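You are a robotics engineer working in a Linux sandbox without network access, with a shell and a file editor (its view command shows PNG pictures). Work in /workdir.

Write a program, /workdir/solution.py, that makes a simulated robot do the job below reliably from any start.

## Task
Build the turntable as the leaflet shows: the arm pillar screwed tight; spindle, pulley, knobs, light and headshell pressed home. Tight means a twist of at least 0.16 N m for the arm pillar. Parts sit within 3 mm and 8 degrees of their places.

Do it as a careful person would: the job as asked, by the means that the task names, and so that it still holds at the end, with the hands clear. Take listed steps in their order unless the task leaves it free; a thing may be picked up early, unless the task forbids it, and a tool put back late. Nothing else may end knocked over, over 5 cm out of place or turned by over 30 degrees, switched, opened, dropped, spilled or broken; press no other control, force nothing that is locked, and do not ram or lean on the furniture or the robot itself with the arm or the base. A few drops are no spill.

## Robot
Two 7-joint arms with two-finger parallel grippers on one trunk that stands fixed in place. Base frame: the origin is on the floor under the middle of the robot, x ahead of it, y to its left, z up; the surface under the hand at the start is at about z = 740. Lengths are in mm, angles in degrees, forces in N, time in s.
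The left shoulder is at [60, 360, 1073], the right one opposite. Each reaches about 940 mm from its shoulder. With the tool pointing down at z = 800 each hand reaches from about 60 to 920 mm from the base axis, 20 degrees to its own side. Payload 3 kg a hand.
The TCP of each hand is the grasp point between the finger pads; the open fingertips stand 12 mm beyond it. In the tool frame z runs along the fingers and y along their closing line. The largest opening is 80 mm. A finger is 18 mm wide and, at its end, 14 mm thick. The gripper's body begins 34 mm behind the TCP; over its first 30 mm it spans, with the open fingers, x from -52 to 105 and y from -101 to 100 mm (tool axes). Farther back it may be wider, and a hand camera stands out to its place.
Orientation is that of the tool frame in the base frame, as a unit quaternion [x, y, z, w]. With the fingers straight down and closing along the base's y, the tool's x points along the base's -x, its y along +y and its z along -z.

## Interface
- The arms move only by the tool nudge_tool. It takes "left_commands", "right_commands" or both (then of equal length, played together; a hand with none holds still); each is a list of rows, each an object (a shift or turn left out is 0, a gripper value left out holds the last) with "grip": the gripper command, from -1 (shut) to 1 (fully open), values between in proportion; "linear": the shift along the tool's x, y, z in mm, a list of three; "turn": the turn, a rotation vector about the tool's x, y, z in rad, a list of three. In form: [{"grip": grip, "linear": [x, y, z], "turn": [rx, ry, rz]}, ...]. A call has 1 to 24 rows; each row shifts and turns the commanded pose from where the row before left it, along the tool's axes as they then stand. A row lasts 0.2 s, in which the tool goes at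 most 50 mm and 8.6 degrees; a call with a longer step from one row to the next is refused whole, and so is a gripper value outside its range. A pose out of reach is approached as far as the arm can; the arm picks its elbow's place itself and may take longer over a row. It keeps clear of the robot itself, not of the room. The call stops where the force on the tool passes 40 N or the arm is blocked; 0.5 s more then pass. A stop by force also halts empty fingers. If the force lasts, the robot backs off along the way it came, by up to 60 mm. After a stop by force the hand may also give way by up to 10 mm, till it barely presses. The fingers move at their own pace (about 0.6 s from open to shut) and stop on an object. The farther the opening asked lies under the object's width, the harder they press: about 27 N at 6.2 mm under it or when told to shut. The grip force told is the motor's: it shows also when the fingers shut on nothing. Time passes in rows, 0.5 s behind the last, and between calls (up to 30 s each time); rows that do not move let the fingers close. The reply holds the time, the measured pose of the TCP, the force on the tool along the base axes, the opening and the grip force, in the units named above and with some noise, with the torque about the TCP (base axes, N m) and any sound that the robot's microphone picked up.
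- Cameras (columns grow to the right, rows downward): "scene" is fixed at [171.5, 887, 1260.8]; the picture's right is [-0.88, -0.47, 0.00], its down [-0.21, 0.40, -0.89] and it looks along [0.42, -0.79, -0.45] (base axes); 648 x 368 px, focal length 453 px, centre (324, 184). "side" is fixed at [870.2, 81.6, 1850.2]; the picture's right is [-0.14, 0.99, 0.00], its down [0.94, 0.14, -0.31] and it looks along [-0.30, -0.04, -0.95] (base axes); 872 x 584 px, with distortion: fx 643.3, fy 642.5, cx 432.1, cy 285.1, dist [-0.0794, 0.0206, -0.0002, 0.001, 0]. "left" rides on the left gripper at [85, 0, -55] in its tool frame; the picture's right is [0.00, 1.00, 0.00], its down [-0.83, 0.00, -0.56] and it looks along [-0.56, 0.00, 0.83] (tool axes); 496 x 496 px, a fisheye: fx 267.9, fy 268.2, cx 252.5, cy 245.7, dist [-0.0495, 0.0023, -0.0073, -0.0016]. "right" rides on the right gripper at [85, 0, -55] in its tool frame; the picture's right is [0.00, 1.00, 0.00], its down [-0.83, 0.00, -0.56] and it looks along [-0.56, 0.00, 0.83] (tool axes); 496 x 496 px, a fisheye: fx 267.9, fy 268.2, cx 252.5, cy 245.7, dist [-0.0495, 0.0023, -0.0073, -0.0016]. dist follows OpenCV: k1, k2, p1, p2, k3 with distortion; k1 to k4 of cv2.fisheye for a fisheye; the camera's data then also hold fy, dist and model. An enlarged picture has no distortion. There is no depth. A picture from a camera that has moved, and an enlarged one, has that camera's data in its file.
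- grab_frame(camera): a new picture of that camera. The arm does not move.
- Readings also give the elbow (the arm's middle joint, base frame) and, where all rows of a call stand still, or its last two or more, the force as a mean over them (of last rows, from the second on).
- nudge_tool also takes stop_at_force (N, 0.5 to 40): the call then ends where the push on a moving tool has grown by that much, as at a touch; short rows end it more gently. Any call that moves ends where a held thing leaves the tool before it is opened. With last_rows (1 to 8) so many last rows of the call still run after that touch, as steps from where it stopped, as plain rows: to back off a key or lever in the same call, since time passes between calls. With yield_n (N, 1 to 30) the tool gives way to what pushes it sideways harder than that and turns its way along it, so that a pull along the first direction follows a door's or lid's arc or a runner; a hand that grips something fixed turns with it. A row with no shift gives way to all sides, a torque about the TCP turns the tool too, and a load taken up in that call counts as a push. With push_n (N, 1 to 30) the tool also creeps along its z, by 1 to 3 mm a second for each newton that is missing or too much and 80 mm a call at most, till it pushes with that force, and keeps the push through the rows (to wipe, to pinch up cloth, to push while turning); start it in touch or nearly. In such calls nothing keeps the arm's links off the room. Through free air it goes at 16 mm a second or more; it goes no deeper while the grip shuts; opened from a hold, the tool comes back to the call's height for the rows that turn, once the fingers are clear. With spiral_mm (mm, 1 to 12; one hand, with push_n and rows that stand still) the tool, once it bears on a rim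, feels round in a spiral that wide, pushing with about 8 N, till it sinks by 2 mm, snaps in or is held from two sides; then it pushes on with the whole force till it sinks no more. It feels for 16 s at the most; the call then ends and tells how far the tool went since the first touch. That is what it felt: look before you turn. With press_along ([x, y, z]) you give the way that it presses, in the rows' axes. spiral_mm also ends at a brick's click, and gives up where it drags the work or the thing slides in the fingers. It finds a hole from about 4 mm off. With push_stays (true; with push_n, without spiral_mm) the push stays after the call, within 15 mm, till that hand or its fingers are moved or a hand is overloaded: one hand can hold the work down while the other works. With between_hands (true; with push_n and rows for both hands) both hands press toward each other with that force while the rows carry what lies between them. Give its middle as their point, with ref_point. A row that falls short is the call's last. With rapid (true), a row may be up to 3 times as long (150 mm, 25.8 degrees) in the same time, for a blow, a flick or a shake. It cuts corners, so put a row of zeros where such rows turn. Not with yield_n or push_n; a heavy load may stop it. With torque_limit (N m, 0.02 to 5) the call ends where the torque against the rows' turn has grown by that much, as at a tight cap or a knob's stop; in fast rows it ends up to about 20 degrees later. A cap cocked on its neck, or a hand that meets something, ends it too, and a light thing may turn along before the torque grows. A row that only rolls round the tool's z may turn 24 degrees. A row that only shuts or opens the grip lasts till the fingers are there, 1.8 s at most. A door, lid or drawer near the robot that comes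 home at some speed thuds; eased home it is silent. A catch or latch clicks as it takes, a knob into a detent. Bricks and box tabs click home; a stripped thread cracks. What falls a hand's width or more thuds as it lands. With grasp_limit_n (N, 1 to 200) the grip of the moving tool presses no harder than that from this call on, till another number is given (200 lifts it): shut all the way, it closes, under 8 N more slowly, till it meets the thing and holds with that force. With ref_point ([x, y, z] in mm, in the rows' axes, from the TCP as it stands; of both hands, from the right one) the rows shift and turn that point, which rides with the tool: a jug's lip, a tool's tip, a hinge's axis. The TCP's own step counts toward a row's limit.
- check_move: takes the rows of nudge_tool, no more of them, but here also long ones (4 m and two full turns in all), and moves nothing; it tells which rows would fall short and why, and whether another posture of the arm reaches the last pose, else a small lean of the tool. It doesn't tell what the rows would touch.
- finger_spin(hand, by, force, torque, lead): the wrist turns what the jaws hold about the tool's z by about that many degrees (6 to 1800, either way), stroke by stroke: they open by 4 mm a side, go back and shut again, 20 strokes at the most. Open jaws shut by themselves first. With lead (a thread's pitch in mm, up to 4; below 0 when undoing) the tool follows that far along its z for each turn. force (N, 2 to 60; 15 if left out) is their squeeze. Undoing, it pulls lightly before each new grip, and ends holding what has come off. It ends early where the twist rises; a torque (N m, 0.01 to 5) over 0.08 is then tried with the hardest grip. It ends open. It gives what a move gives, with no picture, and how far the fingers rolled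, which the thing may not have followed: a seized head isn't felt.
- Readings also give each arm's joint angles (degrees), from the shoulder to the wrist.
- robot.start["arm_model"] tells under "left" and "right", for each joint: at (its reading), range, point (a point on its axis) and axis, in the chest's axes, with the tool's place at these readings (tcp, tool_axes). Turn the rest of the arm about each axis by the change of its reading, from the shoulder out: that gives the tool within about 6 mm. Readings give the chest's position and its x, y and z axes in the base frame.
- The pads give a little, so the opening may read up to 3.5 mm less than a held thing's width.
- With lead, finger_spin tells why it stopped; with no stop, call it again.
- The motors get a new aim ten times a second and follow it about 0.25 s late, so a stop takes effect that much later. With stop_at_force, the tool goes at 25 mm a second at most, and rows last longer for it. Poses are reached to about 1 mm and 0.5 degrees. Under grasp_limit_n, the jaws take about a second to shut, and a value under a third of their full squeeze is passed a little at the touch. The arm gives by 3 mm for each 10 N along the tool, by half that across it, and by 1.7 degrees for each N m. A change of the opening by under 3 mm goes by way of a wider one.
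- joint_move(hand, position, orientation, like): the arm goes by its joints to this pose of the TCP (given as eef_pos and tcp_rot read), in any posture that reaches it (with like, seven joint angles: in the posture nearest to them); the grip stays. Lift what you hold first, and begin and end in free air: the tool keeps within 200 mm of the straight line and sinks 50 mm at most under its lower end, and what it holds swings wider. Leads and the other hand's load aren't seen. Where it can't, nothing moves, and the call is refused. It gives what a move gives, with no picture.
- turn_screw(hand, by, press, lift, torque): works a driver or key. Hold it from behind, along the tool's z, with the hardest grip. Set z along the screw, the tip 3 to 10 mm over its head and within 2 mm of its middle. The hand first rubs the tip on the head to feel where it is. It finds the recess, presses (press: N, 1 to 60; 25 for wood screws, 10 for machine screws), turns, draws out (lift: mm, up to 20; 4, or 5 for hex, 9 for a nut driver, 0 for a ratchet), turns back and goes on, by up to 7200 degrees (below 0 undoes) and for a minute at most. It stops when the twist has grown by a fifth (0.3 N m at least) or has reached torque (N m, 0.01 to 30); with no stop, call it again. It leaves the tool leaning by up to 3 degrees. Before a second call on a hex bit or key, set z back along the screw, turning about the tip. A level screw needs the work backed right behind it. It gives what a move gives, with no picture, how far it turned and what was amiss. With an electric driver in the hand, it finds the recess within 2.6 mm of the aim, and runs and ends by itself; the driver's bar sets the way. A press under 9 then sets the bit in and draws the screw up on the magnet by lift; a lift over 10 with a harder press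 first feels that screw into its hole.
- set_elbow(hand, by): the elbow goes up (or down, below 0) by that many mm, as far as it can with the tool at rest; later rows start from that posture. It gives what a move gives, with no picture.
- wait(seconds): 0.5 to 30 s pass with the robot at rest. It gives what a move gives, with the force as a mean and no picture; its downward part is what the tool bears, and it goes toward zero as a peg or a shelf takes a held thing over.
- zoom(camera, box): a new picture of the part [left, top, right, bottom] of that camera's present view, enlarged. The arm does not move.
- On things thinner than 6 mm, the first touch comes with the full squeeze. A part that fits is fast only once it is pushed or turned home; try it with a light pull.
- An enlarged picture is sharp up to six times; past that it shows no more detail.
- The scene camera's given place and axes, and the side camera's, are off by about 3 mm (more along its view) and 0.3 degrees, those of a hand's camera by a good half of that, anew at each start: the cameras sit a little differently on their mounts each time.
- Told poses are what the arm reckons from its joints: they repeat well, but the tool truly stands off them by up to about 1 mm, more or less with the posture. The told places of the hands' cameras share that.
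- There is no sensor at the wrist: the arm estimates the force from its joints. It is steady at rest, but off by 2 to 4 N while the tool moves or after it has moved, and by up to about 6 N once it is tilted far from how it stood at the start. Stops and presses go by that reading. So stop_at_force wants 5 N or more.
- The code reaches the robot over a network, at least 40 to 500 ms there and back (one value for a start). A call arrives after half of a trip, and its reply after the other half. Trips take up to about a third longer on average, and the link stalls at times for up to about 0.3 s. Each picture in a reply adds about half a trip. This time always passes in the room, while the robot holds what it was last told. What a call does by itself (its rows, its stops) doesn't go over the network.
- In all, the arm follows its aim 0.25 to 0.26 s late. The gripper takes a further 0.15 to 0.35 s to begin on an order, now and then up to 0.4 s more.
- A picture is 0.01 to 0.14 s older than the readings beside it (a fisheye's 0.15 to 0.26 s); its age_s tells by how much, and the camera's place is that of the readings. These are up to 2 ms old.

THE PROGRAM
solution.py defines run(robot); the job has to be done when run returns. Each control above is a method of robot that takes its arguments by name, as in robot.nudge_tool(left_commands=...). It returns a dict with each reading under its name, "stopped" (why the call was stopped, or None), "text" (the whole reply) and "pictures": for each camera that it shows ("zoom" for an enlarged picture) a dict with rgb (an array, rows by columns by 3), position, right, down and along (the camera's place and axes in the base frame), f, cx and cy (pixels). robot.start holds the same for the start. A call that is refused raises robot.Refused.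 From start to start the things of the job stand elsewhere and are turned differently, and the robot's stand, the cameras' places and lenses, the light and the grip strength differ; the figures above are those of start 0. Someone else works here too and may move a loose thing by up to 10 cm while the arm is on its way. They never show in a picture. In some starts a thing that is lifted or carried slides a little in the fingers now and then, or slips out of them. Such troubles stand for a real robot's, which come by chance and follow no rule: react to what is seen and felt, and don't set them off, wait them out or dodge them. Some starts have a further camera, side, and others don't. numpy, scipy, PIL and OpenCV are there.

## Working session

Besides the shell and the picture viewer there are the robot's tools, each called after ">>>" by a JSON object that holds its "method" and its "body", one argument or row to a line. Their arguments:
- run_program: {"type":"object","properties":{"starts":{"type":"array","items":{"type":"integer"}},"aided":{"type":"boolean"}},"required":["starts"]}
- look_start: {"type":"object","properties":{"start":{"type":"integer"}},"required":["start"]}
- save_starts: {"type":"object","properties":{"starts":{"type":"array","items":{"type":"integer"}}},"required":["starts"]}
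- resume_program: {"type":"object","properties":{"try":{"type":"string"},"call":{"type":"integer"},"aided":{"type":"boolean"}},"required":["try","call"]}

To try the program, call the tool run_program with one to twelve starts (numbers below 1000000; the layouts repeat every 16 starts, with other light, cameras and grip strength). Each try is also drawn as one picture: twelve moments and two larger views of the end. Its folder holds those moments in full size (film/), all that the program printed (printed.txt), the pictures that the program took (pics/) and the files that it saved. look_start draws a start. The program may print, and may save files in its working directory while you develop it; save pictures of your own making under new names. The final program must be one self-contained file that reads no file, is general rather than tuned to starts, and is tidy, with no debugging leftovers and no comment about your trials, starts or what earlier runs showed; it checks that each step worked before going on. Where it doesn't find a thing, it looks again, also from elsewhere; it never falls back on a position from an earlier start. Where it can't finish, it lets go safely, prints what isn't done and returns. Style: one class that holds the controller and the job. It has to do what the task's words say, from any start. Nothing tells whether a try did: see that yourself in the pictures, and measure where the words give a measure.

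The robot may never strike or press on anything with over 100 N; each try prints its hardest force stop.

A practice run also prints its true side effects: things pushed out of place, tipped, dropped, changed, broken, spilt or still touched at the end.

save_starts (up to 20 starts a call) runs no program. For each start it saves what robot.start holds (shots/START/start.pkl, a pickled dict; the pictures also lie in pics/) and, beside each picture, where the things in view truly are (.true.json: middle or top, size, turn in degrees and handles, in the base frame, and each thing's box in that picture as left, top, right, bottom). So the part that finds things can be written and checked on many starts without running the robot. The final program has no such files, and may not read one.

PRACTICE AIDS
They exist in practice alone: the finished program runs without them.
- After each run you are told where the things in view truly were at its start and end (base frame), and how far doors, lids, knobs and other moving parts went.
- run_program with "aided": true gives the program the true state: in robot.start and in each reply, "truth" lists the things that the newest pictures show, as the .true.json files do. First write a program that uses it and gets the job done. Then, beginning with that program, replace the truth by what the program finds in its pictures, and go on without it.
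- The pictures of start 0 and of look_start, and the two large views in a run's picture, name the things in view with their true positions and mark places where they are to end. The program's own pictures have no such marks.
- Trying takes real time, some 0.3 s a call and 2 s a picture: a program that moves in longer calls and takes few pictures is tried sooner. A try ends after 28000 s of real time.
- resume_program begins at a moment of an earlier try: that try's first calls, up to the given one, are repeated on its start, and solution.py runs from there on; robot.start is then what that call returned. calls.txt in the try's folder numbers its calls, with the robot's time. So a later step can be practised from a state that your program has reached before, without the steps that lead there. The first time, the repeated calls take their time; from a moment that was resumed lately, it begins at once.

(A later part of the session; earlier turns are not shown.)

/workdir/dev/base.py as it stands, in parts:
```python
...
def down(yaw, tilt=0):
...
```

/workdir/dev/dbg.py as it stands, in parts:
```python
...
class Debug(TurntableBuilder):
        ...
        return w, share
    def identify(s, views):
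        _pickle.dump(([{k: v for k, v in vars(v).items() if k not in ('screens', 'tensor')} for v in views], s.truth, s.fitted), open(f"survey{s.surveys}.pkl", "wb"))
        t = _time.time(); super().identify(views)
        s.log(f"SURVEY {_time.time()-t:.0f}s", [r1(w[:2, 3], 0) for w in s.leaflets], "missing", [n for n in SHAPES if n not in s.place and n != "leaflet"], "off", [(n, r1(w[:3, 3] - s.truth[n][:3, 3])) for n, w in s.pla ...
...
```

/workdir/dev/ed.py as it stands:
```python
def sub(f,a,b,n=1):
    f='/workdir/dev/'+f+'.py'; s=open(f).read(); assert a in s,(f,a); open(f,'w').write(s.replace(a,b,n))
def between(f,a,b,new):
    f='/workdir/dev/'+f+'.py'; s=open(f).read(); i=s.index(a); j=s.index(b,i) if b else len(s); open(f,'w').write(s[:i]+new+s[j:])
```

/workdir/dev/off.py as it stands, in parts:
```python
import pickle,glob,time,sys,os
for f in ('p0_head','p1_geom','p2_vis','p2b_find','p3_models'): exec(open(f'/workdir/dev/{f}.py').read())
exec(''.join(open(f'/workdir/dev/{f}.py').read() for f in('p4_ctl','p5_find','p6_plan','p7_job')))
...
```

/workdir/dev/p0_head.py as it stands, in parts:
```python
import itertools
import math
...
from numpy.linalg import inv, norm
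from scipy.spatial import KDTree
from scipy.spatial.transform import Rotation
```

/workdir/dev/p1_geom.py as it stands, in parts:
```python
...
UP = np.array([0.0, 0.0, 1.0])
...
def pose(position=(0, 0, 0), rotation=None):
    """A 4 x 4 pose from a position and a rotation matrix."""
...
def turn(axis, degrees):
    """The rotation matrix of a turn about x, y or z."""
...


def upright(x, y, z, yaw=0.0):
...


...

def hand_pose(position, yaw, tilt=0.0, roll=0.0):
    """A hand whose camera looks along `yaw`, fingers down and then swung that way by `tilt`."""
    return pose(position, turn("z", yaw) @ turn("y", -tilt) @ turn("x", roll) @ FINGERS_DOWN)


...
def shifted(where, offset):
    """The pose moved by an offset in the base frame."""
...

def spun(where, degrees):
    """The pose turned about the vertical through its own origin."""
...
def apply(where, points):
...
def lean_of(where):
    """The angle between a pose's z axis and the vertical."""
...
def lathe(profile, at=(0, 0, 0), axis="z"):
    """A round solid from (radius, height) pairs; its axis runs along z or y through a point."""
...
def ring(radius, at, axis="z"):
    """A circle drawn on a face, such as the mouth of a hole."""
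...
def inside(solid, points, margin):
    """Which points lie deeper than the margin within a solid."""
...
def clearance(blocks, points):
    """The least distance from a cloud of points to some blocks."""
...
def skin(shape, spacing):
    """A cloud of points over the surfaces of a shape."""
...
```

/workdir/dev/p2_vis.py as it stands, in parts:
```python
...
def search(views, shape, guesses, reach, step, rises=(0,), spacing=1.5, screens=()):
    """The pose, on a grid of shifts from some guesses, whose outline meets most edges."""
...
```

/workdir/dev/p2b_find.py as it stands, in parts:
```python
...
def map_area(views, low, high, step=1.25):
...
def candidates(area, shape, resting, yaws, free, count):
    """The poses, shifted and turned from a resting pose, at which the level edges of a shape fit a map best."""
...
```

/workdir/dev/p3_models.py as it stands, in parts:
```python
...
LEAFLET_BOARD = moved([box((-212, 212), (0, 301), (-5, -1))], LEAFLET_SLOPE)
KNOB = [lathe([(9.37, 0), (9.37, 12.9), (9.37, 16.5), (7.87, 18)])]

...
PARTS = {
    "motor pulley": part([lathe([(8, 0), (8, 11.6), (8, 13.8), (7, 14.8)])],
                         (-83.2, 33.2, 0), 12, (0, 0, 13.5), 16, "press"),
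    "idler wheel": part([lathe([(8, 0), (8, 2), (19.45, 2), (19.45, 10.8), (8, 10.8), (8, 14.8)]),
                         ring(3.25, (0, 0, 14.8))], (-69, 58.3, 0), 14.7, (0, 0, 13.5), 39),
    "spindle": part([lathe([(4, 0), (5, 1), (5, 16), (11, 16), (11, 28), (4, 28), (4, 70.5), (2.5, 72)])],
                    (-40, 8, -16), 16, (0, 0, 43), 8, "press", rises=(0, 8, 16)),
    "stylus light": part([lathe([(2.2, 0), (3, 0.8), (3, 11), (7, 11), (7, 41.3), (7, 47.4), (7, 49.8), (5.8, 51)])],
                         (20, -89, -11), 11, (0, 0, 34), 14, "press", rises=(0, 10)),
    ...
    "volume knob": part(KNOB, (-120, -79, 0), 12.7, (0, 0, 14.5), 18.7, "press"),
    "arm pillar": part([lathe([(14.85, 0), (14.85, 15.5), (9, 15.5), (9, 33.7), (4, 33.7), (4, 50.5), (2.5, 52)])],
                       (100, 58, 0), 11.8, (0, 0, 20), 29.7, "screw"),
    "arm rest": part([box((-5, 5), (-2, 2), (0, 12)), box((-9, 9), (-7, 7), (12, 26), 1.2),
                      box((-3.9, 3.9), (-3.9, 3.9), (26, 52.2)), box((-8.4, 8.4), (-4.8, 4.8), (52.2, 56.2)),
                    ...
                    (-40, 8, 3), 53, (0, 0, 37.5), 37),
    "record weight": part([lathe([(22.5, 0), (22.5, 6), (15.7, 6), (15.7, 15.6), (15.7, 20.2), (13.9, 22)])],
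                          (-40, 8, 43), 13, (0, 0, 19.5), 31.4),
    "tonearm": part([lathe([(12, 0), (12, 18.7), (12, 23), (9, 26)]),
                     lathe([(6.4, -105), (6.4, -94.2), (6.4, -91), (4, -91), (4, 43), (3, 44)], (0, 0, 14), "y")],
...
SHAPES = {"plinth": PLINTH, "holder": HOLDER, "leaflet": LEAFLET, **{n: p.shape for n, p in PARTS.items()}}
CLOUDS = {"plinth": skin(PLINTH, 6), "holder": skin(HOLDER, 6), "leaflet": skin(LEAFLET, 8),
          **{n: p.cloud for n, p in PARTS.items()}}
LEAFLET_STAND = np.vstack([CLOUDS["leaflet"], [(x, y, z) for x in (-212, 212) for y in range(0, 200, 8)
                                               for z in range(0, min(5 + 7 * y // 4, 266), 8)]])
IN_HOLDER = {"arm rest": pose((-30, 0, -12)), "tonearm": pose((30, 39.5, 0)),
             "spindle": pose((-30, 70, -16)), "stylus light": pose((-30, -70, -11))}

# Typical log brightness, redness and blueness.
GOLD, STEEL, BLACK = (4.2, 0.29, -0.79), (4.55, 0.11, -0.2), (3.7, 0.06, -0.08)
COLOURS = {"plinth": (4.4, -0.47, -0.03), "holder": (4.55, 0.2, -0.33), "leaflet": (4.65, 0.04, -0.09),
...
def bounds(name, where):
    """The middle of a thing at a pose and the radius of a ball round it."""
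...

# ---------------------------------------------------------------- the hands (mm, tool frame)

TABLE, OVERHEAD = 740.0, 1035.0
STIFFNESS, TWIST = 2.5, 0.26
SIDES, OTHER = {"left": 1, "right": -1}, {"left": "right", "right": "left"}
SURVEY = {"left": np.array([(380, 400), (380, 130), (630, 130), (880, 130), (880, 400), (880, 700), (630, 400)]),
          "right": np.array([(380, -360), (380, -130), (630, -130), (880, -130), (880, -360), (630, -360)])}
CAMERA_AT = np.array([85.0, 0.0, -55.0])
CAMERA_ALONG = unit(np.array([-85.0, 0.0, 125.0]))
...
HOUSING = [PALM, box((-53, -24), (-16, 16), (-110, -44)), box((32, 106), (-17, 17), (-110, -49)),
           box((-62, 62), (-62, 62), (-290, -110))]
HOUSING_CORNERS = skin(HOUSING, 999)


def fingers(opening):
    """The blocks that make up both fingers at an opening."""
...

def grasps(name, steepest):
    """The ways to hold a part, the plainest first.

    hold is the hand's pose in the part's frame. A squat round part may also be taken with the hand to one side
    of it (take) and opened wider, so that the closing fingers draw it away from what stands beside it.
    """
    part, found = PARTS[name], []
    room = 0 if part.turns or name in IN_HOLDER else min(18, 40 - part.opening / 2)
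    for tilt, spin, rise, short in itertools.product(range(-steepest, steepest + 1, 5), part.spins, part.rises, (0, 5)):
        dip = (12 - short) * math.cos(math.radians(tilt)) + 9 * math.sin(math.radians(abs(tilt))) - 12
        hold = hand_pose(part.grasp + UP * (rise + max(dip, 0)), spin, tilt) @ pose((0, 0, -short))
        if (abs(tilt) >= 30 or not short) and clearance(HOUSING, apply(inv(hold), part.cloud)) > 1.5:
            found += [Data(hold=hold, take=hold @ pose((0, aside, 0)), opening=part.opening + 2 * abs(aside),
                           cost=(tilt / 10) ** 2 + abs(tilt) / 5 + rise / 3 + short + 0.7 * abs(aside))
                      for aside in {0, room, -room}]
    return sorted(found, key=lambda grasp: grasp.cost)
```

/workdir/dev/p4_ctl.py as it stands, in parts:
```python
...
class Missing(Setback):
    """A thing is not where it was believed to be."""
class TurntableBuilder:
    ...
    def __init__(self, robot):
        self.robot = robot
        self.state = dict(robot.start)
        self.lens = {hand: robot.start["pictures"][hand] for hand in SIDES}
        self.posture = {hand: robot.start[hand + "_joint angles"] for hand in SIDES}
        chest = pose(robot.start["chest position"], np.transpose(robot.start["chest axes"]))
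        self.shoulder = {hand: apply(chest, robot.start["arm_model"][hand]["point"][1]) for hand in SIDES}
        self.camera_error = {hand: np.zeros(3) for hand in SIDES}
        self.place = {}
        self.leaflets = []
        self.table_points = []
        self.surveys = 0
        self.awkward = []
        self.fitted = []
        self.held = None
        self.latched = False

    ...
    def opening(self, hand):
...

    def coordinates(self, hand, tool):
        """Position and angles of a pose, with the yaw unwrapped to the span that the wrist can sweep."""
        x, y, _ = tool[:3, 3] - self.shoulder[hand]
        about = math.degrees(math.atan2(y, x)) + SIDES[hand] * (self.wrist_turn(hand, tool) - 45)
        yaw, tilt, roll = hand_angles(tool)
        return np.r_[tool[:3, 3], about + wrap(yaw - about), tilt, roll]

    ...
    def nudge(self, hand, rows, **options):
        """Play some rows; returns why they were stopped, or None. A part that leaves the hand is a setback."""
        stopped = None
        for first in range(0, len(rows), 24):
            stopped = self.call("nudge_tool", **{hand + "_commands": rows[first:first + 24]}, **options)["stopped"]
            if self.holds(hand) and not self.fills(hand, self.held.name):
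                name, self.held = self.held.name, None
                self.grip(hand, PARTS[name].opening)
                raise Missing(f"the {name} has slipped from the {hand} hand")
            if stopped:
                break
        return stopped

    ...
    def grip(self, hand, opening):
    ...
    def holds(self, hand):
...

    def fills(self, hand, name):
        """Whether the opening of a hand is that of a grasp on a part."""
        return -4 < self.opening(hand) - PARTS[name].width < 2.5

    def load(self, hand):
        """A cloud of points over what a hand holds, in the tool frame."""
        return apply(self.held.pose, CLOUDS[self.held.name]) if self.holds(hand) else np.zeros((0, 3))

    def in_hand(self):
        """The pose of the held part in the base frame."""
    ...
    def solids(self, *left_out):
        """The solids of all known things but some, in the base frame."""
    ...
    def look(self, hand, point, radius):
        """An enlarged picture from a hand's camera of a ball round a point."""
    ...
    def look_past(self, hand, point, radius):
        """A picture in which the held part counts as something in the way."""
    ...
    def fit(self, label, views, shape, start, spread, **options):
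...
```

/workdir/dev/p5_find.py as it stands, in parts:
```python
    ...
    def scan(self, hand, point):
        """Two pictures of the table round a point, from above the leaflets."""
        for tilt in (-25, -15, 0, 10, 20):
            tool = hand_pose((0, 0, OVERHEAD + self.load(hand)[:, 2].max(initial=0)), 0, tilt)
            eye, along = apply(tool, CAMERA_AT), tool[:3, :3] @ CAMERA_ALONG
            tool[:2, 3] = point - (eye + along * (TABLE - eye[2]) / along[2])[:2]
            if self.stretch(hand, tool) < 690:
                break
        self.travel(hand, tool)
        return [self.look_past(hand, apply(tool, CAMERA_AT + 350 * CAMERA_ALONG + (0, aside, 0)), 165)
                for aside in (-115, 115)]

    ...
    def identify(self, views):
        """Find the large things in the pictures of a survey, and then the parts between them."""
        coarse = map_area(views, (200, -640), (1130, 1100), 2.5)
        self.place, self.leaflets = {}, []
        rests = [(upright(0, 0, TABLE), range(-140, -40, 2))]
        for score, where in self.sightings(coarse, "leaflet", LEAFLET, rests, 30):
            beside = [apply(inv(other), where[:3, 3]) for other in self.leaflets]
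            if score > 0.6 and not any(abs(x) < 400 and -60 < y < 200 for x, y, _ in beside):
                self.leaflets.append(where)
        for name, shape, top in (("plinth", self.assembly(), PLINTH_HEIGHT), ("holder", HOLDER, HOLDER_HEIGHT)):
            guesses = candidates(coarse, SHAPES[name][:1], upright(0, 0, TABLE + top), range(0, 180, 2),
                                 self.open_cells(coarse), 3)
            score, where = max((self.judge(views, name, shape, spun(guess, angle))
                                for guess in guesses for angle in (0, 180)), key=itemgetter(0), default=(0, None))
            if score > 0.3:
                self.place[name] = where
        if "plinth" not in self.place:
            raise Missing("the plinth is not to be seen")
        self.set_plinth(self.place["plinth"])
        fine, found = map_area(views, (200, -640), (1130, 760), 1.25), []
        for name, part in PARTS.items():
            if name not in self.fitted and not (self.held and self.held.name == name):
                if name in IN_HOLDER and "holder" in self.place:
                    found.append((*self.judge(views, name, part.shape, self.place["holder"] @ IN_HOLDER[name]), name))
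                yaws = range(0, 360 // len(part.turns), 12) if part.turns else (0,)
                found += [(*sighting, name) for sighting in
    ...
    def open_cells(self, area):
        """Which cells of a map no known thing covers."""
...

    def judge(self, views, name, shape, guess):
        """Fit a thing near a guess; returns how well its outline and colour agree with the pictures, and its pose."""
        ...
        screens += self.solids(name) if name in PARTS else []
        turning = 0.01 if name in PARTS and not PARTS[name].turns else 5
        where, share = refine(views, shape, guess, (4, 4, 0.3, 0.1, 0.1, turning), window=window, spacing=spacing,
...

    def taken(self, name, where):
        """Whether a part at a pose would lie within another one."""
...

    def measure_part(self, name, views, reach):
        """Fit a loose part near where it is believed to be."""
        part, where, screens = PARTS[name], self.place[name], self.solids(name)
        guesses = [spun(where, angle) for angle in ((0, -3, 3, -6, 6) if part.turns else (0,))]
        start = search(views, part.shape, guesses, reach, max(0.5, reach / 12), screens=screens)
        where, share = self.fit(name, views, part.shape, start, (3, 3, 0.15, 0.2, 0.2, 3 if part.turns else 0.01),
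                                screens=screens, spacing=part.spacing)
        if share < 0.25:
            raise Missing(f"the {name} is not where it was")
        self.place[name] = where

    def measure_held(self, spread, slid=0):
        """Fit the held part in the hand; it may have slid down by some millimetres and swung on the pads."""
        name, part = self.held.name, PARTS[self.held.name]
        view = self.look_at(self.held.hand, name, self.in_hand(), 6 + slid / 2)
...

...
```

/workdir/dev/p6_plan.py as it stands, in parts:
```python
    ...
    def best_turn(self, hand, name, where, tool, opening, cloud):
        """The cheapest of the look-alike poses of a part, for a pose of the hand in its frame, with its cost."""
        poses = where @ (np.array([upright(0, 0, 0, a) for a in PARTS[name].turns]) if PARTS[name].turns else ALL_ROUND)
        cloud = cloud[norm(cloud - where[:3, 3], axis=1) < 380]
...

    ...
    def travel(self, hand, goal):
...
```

View /workdir/pics/m1.png

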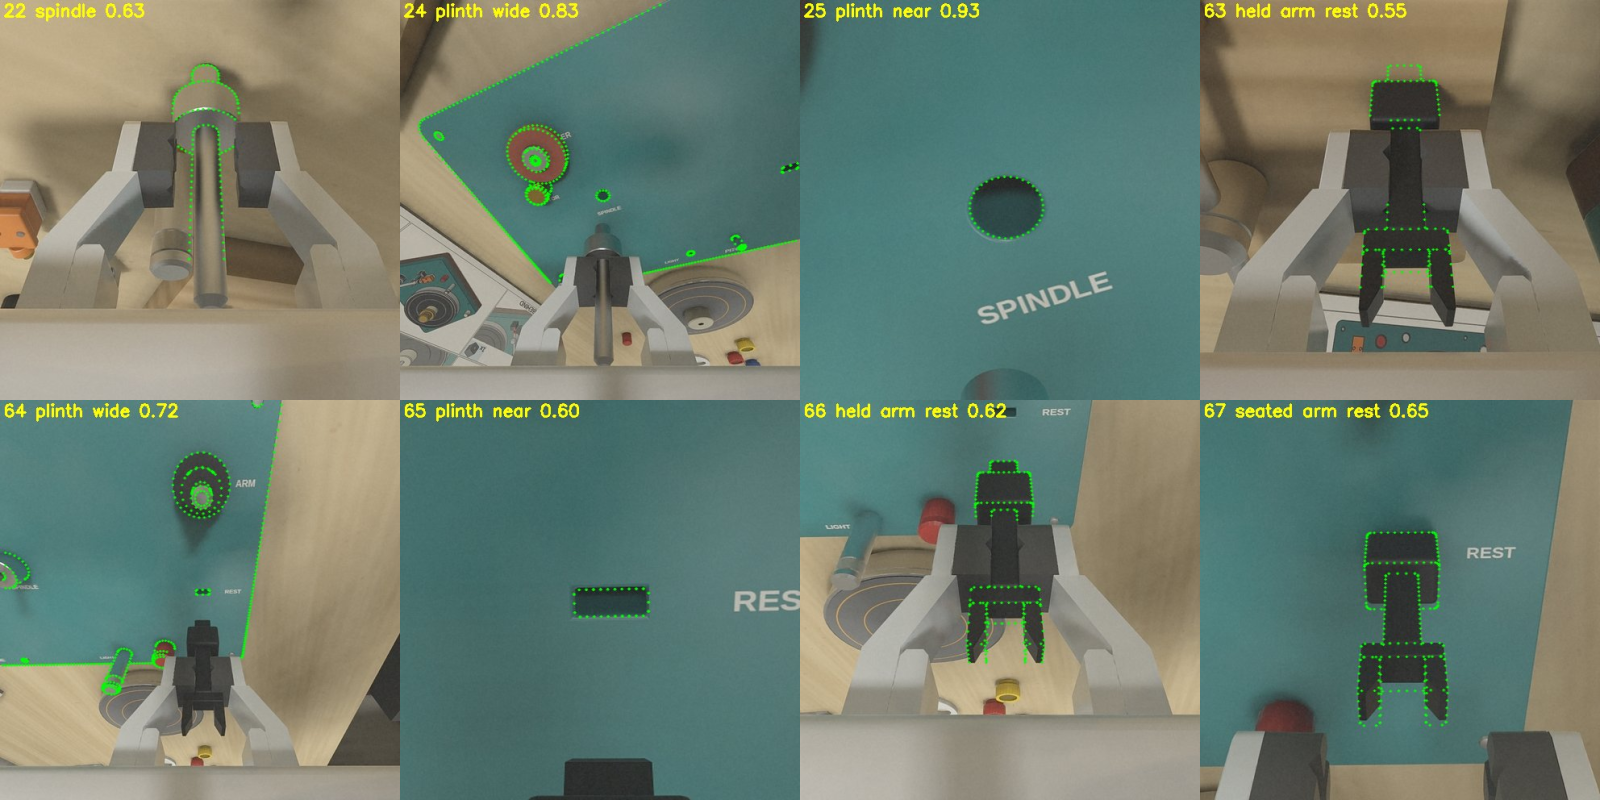

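```bash
cd /workdir; cp -r dev dev_017; cat dev/p0_head.py; cat > /tmp/e2.py <<'E'
exec(open('/workdir/dev/ed.py').read())
sub('p0_head','import itertools','import contextlib\nimport functools\nimport itertools')
sub('p0_head','from scipy.spatial import','from scipy.ndimage import minimum_filter1d\nfrom scipy.spatial import')
# ---- models
between('p3_models','    "motor pulley": part(','    "stylus light": part(','''    "motor pulley": part([lathe([(8.03, 0), (8.03, 11.6), (8.03, 13.8), (7.05, 14.8)]), ring(2.3, (0, 0, 0))],
                         (-83.2, 33.2, 0), 12, (0, 0, 13.5), 16, "press"),
    "idler wheel": part([lathe([(8.38, 0), (8.38, 3.8), (19.65, 3.8), (19.65, 10.6), (18.68, 11.67), (8.38, 11.67),
                                (8.38, 15)]), ring(3.25, (0, 0, 15.25))], (-69, 58.3, 0), 14.7, (0, 0, 13.5), 39),
    "spindle": part([lathe([(4, 0), (5, 1), (5, 16), (11, 16), (11, 27.8), (3.6, 27.8), (3.6, 70.5), (2.05, 72)])],
                    (-40, 8, -16), 16, (0, 0, 43), 7.5, "press", rises=(0, 8, 16)),
''')
sub('p3_models','KNOB = [lathe([(9.37, 0), (9.37, 12.9), (9.37, 16.5), (7.87, 18)])]','KNOB = [lathe([(9.37, 0), (9.43, 12.9), (9.37, 16.5), (7.89, 18)]), ring(3.3, (0, 0, 0))]')
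between('p3_models','    "arm pillar": part(','    "arm rest": part(','''    "arm pillar": part([lathe([(14.7, 0), (14.83, 15.5), (9, 15.7), (9, 33.7), (4, 34), (4, 50.5), (2.5, 52)]),
                        ring(4.2, (0, 0, 0))], (100, 58, 0), 11.8, (0, 0, 20), 29.7, "screw"),
''')
between('p3_models','    "record weight": part(','    "tonearm": part(','''    "record weight": part([lathe([(22.8, 0), (22.64, 6), (15.75, 6), (15.75, 20), (13.8, 22)]), ring(4, (0, 0, 0))],
                          (-40, 8, 43), 13, (0, 0, 19.5), 31.4),
''')
between('p3_models','IN_HOLDER = {','\n# Typical','''IN_HOLDER = {"arm rest": pose((-30, 0, -12)), "tonearm": pose((30, 39.5, 0))}
SLENDER = ("spindle", "stylus light", "arm rest")
LEVEL_FACES = {"plinth": 0.0, "holder": 0.0, "platter": 24.2}
''')
sub('p3_models','''

# ---------------------------------------------------------------- the hands''','''

def lying(where):
    """Whether a part at a pose is neither upright nor upside down."""
    return 20 < lean_of(where) < 160


def look_alikes(name, where):
    """The poses of a part that look the same as one, as far as a hand can make use of them."""
    if lying(where):
        return [where]
    return where @ np.array([upright(0, 0, 0, angle) for angle in PARTS[name].turns or range(0, 360, 8)])


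def laid(name, rotation):
    """The pose at which a part so turned has its middle over the origin and its lowest point at its height."""
    x, y, _ = rotation @ bounds(name, np.eye(4))[0]
    return pose((-x, -y, -(CLOUDS[name] @ rotation[2]).min()), rotation)


@functools.cache
def resting_poses(name):
    """The poses in which a part stays put on a level face, the upright one first."""
    part, rotations = PARTS[name], []
    grid = np.random.default_rng(0).uniform(part.cloud.min(0), part.cloud.max(0), (40000, 3))
    centre = grid[np.any([inside(solid, grid, 0) for solid in part.shape], axis=0)].mean(0)
    for axis in "xy" if part.turns else "y":
        turned = [turn(axis, angle) for angle in range(360)]
        heights = np.array([((centre - part.cloud) @ rotation[2]).max() for rotation in turned])
        steady = (heights == minimum_filter1d(heights, 13, mode="wrap")) & (heights < 2 * heights.min())
        for angle in np.flatnonzero(steady[:360 if part.turns else 181] | (np.arange(360 if part.turns else 181) == 0)):
            if all(turned[angle][2] @ other[2] < 0.999 for other in rotations):
                rotations.append(turned[angle])
    return [laid(name, rotation) for rotation in rotations]


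# ---------------------------------------------------------------- the hands''')
between('p3_models','def grasps(',None,'''@functools.cache
def grasps(name, steepest):
    """The ways to hold an upright part, the plainest first.

    hold is the hand's pose in the part's frame. A squat round part may also be taken with the hand to one side
    of it (take) and opened wider, so that the closing fingers draw it away from what stands beside it.
    """
    part, found = PARTS[name], []
    room = 0 if part.turns or name in SLENDER else min(18, 40 - part.opening / 2)
    manners = {(0, 14, 0), (0, 0, 2)} | {(aside, 2 * room, 2 + 0.7 * room) for aside in (room, -room)}
    for tilt, spin, rise, short in itertools.product(range(-steepest, steepest + 1, 5), part.spins, part.rises, (0, 5)):
        dip = (12 - short) * math.cos(math.radians(tilt)) + 9 * math.sin(math.radians(abs(tilt))) - 12
        hold = hand_pose(part.grasp + UP * (rise + max(dip, 0)), spin, tilt) @ pose((0, 0, -short))
        if (abs(tilt) >= 30 or not short) and clearance(HOUSING, apply(inv(hold), part.cloud)) > 1.5:
            found += [Data(hold=hold, take=hold @ pose((0, aside, 0)), width=part.width, opening=part.opening + wider,
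                           cost=(tilt / 10) ** 2 + abs(tilt) / 5 + rise / 3 + short + cost)
                      for aside, wider, cost in sorted(manners)]
    return sorted(found, key=lambda grasp: grasp.cost)


def low_grasps(name, where):
    """The ways to hold a toppled part with the fingertips clear of what it lies on, the firmest first."""
    points, found = apply(where, skin(PARTS[name].shape, 1.0)), []
    middle, floor = points.mean(0), points[:, 2].min()
    for side in (s * where[:3, axis] for axis in (0, 1) for s in (1, -1) if abs(where[2, axis]) < 0.2):
        heading = math.degrees(math.atan2(-side[0], side[1]))
        ahead = turn("z", heading)[:, 0]
        span = (points - middle) @ ahead
        for tilt, along, lift in itertools.product(range(-55, 31, 5), np.arange(span.min(), span.max(), 3), (0, 4, 9)):
            tool = hand_pose(middle + along * ahead, heading, tilt)
            tool[2, 3] += floor + 1.5 + lift - apply(tool, FINGERTIPS)[:, 2].min()
            local = apply(inv(tool), points)
            off_pad = np.maximum(np.abs(local[:, 0]), np.abs(local[:, 2] - 3))
            between, beside = local[off_pad < 7.5], local[off_pad < 10.5, 1]
            if not len(between) or not np.ptp(beside) - 0.4 < np.ptp(between[:, 1]) < 62:
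                continue
            low, high = between[:, 1].min(), between[:, 1].max()
            touch = min(norm(np.ptp(between[np.abs(between[:, 1] - y) < 0.25], axis=0)) for y in (low, high))
            tool, local = tool @ pose((0, (low + high) / 2, 0)), local - (0, (low + high) / 2, 0)
            if touch > 3.5 and clearance(HOUSING, local[::5]) > 2 and clearance(fingers(high - low)[1::4], local) > 1:
                hold = inv(where) @ tool
                found.append(Data(hold=hold, take=hold, width=high - low, opening=high - low + 14,
                                  cost=40 / min(touch, 12) + abs(along) / 10 + abs(tilt) / 20))
    return sorted(found, key=lambda grasp: grasp.cost)
''')
sub('p3_models','HOUSING_CORNERS = skin(HOUSING, 999)','HOUSING_CORNERS = skin(HOUSING, 999)\nFINGERTIPS = np.array([(x, y, 12) for x in (-9, 9) for y in (-25, 25)])')
between('p1_geom','ALL_ROUND','def hand_pose','')
# ---- control
sub('p4_ctl','''        self.awkward = []
''','''        self.doubtful = set()
        self.last_known = {}
        self.awkward = []
''')
between('p4_ctl','            if self.holds(hand) and not self.fills','            if stopped:','''            if self.holds(hand) and not self.fills(hand, self.held.width):
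                self.last_known[self.held.name] = self.in_hand()[:3, 3]
                lost, self.held = self.held, None
                self.grip(hand, lost.opening)
                raise Missing(f"the {lost.name} has slipped from the {hand} hand")
''')
between('p4_ctl','    def fills(','    def load','''    def fills(self, hand, width):
        """Whether the opening of a hand is that of a grasp on something of a width."""
        return -4 < self.opening(hand) - width < 2.5

''')
sub('p4_ctl','''    def coordinates(''','''    def askew(self, hand):
        """Whether an arm's elbow has swung out."""
        return abs(self.state[hand + "_joint angles"][2]) > 30

    def coordinates(''')
# ---- finding
between('p5_find','        self.travel(hand, tool)\n        return [self.look_past','    def identify','''        with contextlib.suppress(Setback):
            self.travel(hand, tool)
        return [self.look_past(hand, apply(self.tool(hand), CAMERA_AT + 350 * CAMERA_ALONG + (0, aside, 0)), 165)
                for aside in (-115, 115)]

    def survey(self):
        """Look over the whole table, each time from other standpoints, and find all that is not in a hand."""
        shift = np.array([(0, 0), (55, -45), (-50, 50)][self.surveys % 3])
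        self.surveys += 1
        views = []
        for hand, points in SURVEY.items():
            self.make_ready(hand)
            for point in points:
                views += self.scan(hand, point + shift)
        self.identify(views)
        return views

''')
between('p5_find','        rests = [(upright(0, 0, TABLE), range(-140','            beside =','''        for score, where in self.sightings(coarse, "leaflet", TABLE, np.eye(4), range(-140, -40, 2), 30):
''')
sub('p5_find','self.open_cells(coarse), 3)','self.ground(coarse) == TABLE, 3)')
between('p5_find','        fine, found = map_area','    def judge','''        fine, found = map_area(views, *TABLE_AREA), []
        for name, part in PARTS.items():
            if name not in self.fitted and not (self.held and self.held.name == name):
                if name in IN_HOLDER and "holder" in self.place:
                    found.append((*self.judge(views, name, part.shape, self.place["holder"] @ IN_HOLDER[name]), name))
                yaws = range(0, 360 // len(part.turns), 12) if part.turns else (0,)
                found += [(*sighting, name) for sighting in self.sightings(fine, name, TABLE, np.eye(4), yaws, 12)]
        self.doubtful = set(PARTS)
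        for score, where, name in sorted(found, key=itemgetter(0), reverse=True):
            if score > 0.25 and name not in self.place and not self.taken(name, where):
                self.place[name] = where
                self.last_known.setdefault(name, where[:3, 3])
                if score > 0.42:
                    self.doubtful.remove(name)
        self.table_points += [where[:2, 3] for where in self.place.values()]

    def ground(self, area):
        """The height of the open level face in each cell of a map; 0 where something stands."""
        things = [(apply(where, LEAFLET_STAND), 0) for where in self.leaflets]
        things += [(apply(where, CLOUDS[name]), where[2, 3] + LEVEL_FACES[name] if name in LEVEL_FACES else 0)
                   for name, where in self.place.items()]
        heights = np.full(area.size, TABLE)
        for cloud, height in sorted(things, key=lambda thing: thing[0][:, 2].max()):
            cells = np.round((cloud[:, 1::-1] - area.corner[::-1]) / area.step).astype(np.int32)
            cv2.fillConvexPoly(heights, cv2.convexHull(cells), float(height))
        return heights

    def sightings(self, area, name, height, resting, yaws, count):
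        """Scored poses at which a thing may rest on the faces at a height, the likeliest first."""
        guesses = candidates(area, SHAPES[name], shifted(resting, UP * height), yaws, self.ground(area) == height, count)
        return sorted((self.judge(area.views, name, SHAPES[name], guess) for guess in guesses),
                      key=itemgetter(0), reverse=True)

    def seek(self, name, views, low, high, count):
        """Scored poses at which a part may be between two corners, however and on whatever it has come to rest."""
        part, plinth, radius = PARTS[name], self.place["plinth"], bounds(name, np.eye(4))[1]
        guesses = [plinth @ shifted(part.seat, -out * part.way) for out in np.arange(0, min(part.entry, 16), 2)]
        if name in IN_HOLDER and "holder" in self.place:
            guesses.append(self.place["holder"] @ IN_HOLDER[name])
        found = [self.judge(views, name, part.shape, guess) for guess in guesses
                 if ((low < guess[:2, 3]) & (guess[:2, 3] < high)).all()]
        coarse = map_area(views, low, high, 5)
        heights = self.ground(coarse)
        for height in np.unique(heights[heights > 0]):
            spots = coarse.corner + coarse.step * np.argwhere(heights == height)
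            area = map_area(views, spots.min(0) - radius - 5, spots.max(0) + radius + 5)
            for resting in resting_poses(name):
                yaws = np.arange(0, 360, min(300 / radius, 12)) if part.turns or lying(resting) else (0,)
                found += [(score * (1 if lean_of(resting) < 20 else 0.92), where)
                          for score, where in self.sightings(area, name, height, resting, yaws, count)]
        return sorted((s for s in found if not self.taken(name, s[1])), key=itemgetter(0), reverse=True)

    def inspect(self, name, point):
        """Look closely at a spot from two sides; returns how well a part is seen there, and its pose."""
        radius, views = bounds(name, np.eye(4))[1], []
        hand, standpoints = self.standpoints(point, 125 + 1.5 * radius)
        self.make_ready(hand)
        self.grip(hand, 80)
        for tool in standpoints:
            self.travel(hand, tool)
            views.append(self.look(hand, point, radius + 22))
        return max(self.seek(name, views, point[:2] - 15, point[:2] + 15, 3), key=itemgetter(0), default=(0, None))

    def locate(self, name, views):
        """Make sure where and how a part lies, by a close look at the likeliest spots in the pictures of a survey."""
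        self.place.pop(name, None)
        near = self.last_known.get(name, self.place["plinth"][:3, 3])
        spots = [(score / math.hypot(1, norm(where[:3, 3] - near) / 250), bounds(name, where)[0])
                 for score, where in self.seek(name, views, *TABLE_AREA, 10) if score > 0.12]
        best, seen = (0.0, None), []
        for _, spot in sorted(spots, key=itemgetter(0), reverse=True):
            if best[0] < 0.5 and len(seen) < 5 and all(norm(spot - other) > 15 for other in seen):
                seen.append(spot)
                with contextlib.suppress(Setback):
                    best = max(best, self.inspect(name, spot), key=itemgetter(0))
        self.believe(name, *best)

    def believe(self, name, score, where):
        if score < 0.3:
            raise Missing(f"the {name} is not to be seen")
        self.place[name], self.last_known[name] = where, where[:3, 3]
        self.doubtful.discard(name)

''')
sub('p5_find','turning = 0.01 if name in PARTS and not PARTS[name].turns else 5','turning = 0.01 if name in PARTS and not PARTS[name].turns and not lying(guess) else 5')
between('p5_find','    def measure_part','    def measure_held','''    def measure_part(self, name, views, reach):
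        """Fit a loose part near where it is believed to be; it may lean on something."""
        part, where, screens = PARTS[name], self.place[name], self.solids(name)
        turning = part.turns or lying(where)
        guesses = [spun(where, angle) for angle in ((0, -3, 3, -6, 6) if turning else (0,))]
        start = search(views, part.shape, guesses, reach, max(0.5, reach / 12), screens=screens)
        (where, share), (leaning, leaning_share) = (
            self.fit(name, views, part.shape, start, (3, 3, rise, lean, lean, 3 if turning else 0.01),
                     screens=screens, spacing=part.spacing) for rise, lean in ((0.15, 0.2), (2, 4)))
        if max(share, leaning_share) < 0.25:
            raise Missing(f"the {name} is not where it was")
        self.place[name] = leaning if leaning_share > share + 0.12 else where

''')
sub('p3_models','SURVEY = {','TABLE_AREA = np.array([(200, -640), (1130, 760)])\nSURVEY = {')
E
python3 /tmp/e2.py; cat > /tmp/t.py <<'E'
for f in ('p0_head','p1_geom','p2_vis','p2b_find','p3_models'): exec(open(f'/workdir/dev/{f}.py').read())
import time
for n in PARTS:
    t=time.time(); rs=resting_poses(n); o=[]
    for r in rs:
        g=low_grasps(n,shifted(r,(600,0,740))) if lean_of(r)>20 and n!='platter' else []
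        o.append((round(lean_of(r)),np.round(r[2,:2],1).tolist(),len(g),sorted({round(x.width) for x in g})))
    print(n,o,f'{time.time()-t:.1f}s',flush=True)
E
python3 /tmp/t.py
```

```text
import itertools
import math
import re
from operator import itemgetter
from types import SimpleNamespace as Data

import cv2
import numpy as np
from numpy.linalg import inv, norm
from scipy.spatial import KDTree
from scipy.spatial.transform import Rotation

motor pulley [(0, [0.0, 0.0], 0, []), (90, [-1.0, 0.0], 328, [16]), (180, [-0.0, 0.0], 904, [16])] 0.7s
idler wheel [(0, [0.0, 0.0], 0, []), (180, [-0.0, 0.0], 725, [39])] 0.9s
spindle [(0, [0.0, 0.0], 0, []), (90, [-1.0, 0.0], 1444, [7, 10, 22])] 1.2s
stylus light [(0, [0.0, 0.0], 0, []), (90, [-1.0, 0.0], 800, [6, 14])] 0.7s
pitch knob [(0, [0.0, 0.0], 0, []), (90, [-1.0, 0.0], 493, [19]), (135, [-0.7, 0.0], 777, [18, 19]), (180, [-0.0, 0.0], 1232, [18, 19])] 1.3s
volume knob [(0, [0.0, 0.0], 0, []), (90, [-1.0, 0.0], 493, [19]), (135, [-0.7, 0.0], 777, [18, 19]), (180, [-0.0, 0.0], 1232, [18, 19])] 1.3s
arm pillar [(0, [0.0, 0.0], 0, []), (90, [-1.0, 0.0], 1346, [8, 18, 29, 30]), (107, [-1.0, 0.0], 1172, [8, 18, 29, 30])] 2.3s
arm rest [(0, [0.0, 0.0], 0, []), (93, [0.0, 1.0], 1318, [8, 10, 17, 18]), (93, [0.0, -1.0], 1318, [8, 10, 17, 18]), (90, [-1.0, 0.0], 1755, [4, 8, 10, 14]), (90, [1.0, 0.0], 1755, [4, 8, 10, 14])] 5.8s
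platter [(0, [0.0, 0.0], 0, [])] 0.0s
record weight [(0, [0.0, 0.0], 0, []), (180, [-0.0, 0.0], 1453, [45, 46])] 2.0s
tonearm [(0, [0.0, 0.0], 0, []), (4, [0.0, 0.1], 0, []), (177, [0.0, 0.1], 2677, [8, 13, 24]), (90, [-1.0, 0.0], 1, [24]), (135, [-0.7, 0.0], 16, [24]), (180, [-0.0, 0.0], 2966, [8, 13, 24]), (135, [0.7, 0.0], 16, [24]), (90, [1.0, 0.0], 1, [24])] 10.8s
headshell [(0, [0.0, 0.0], 0, []), (78, [0.0, 1.0], 693, [16, 18]), (176, [0.0, 0.1], 569, [6, 12, 16, 18, 29, 44, 45, 47]), (85, [-1.0, 0.0], 356, [29, 47]), (166, [-0.2, 0.0], 188, [29, 47]), (166, [0.2, 0.0], 189, [29, 47]), (85, [1.0, 0.0], 356, [29, 47])] 3.4s
counterweight [(0, [0.0, 0.0], 0, []), (90, [0.0, 1.0], 858, [22]), (180, [0.0, 0.0], 1512, [18, 22]), (90, [0.0, -1.0], 858, [22]), (90, [-1.0, 0.0], 864, [18]), (90, [1.0, 0.0], 864, [18])] 3.0s
```

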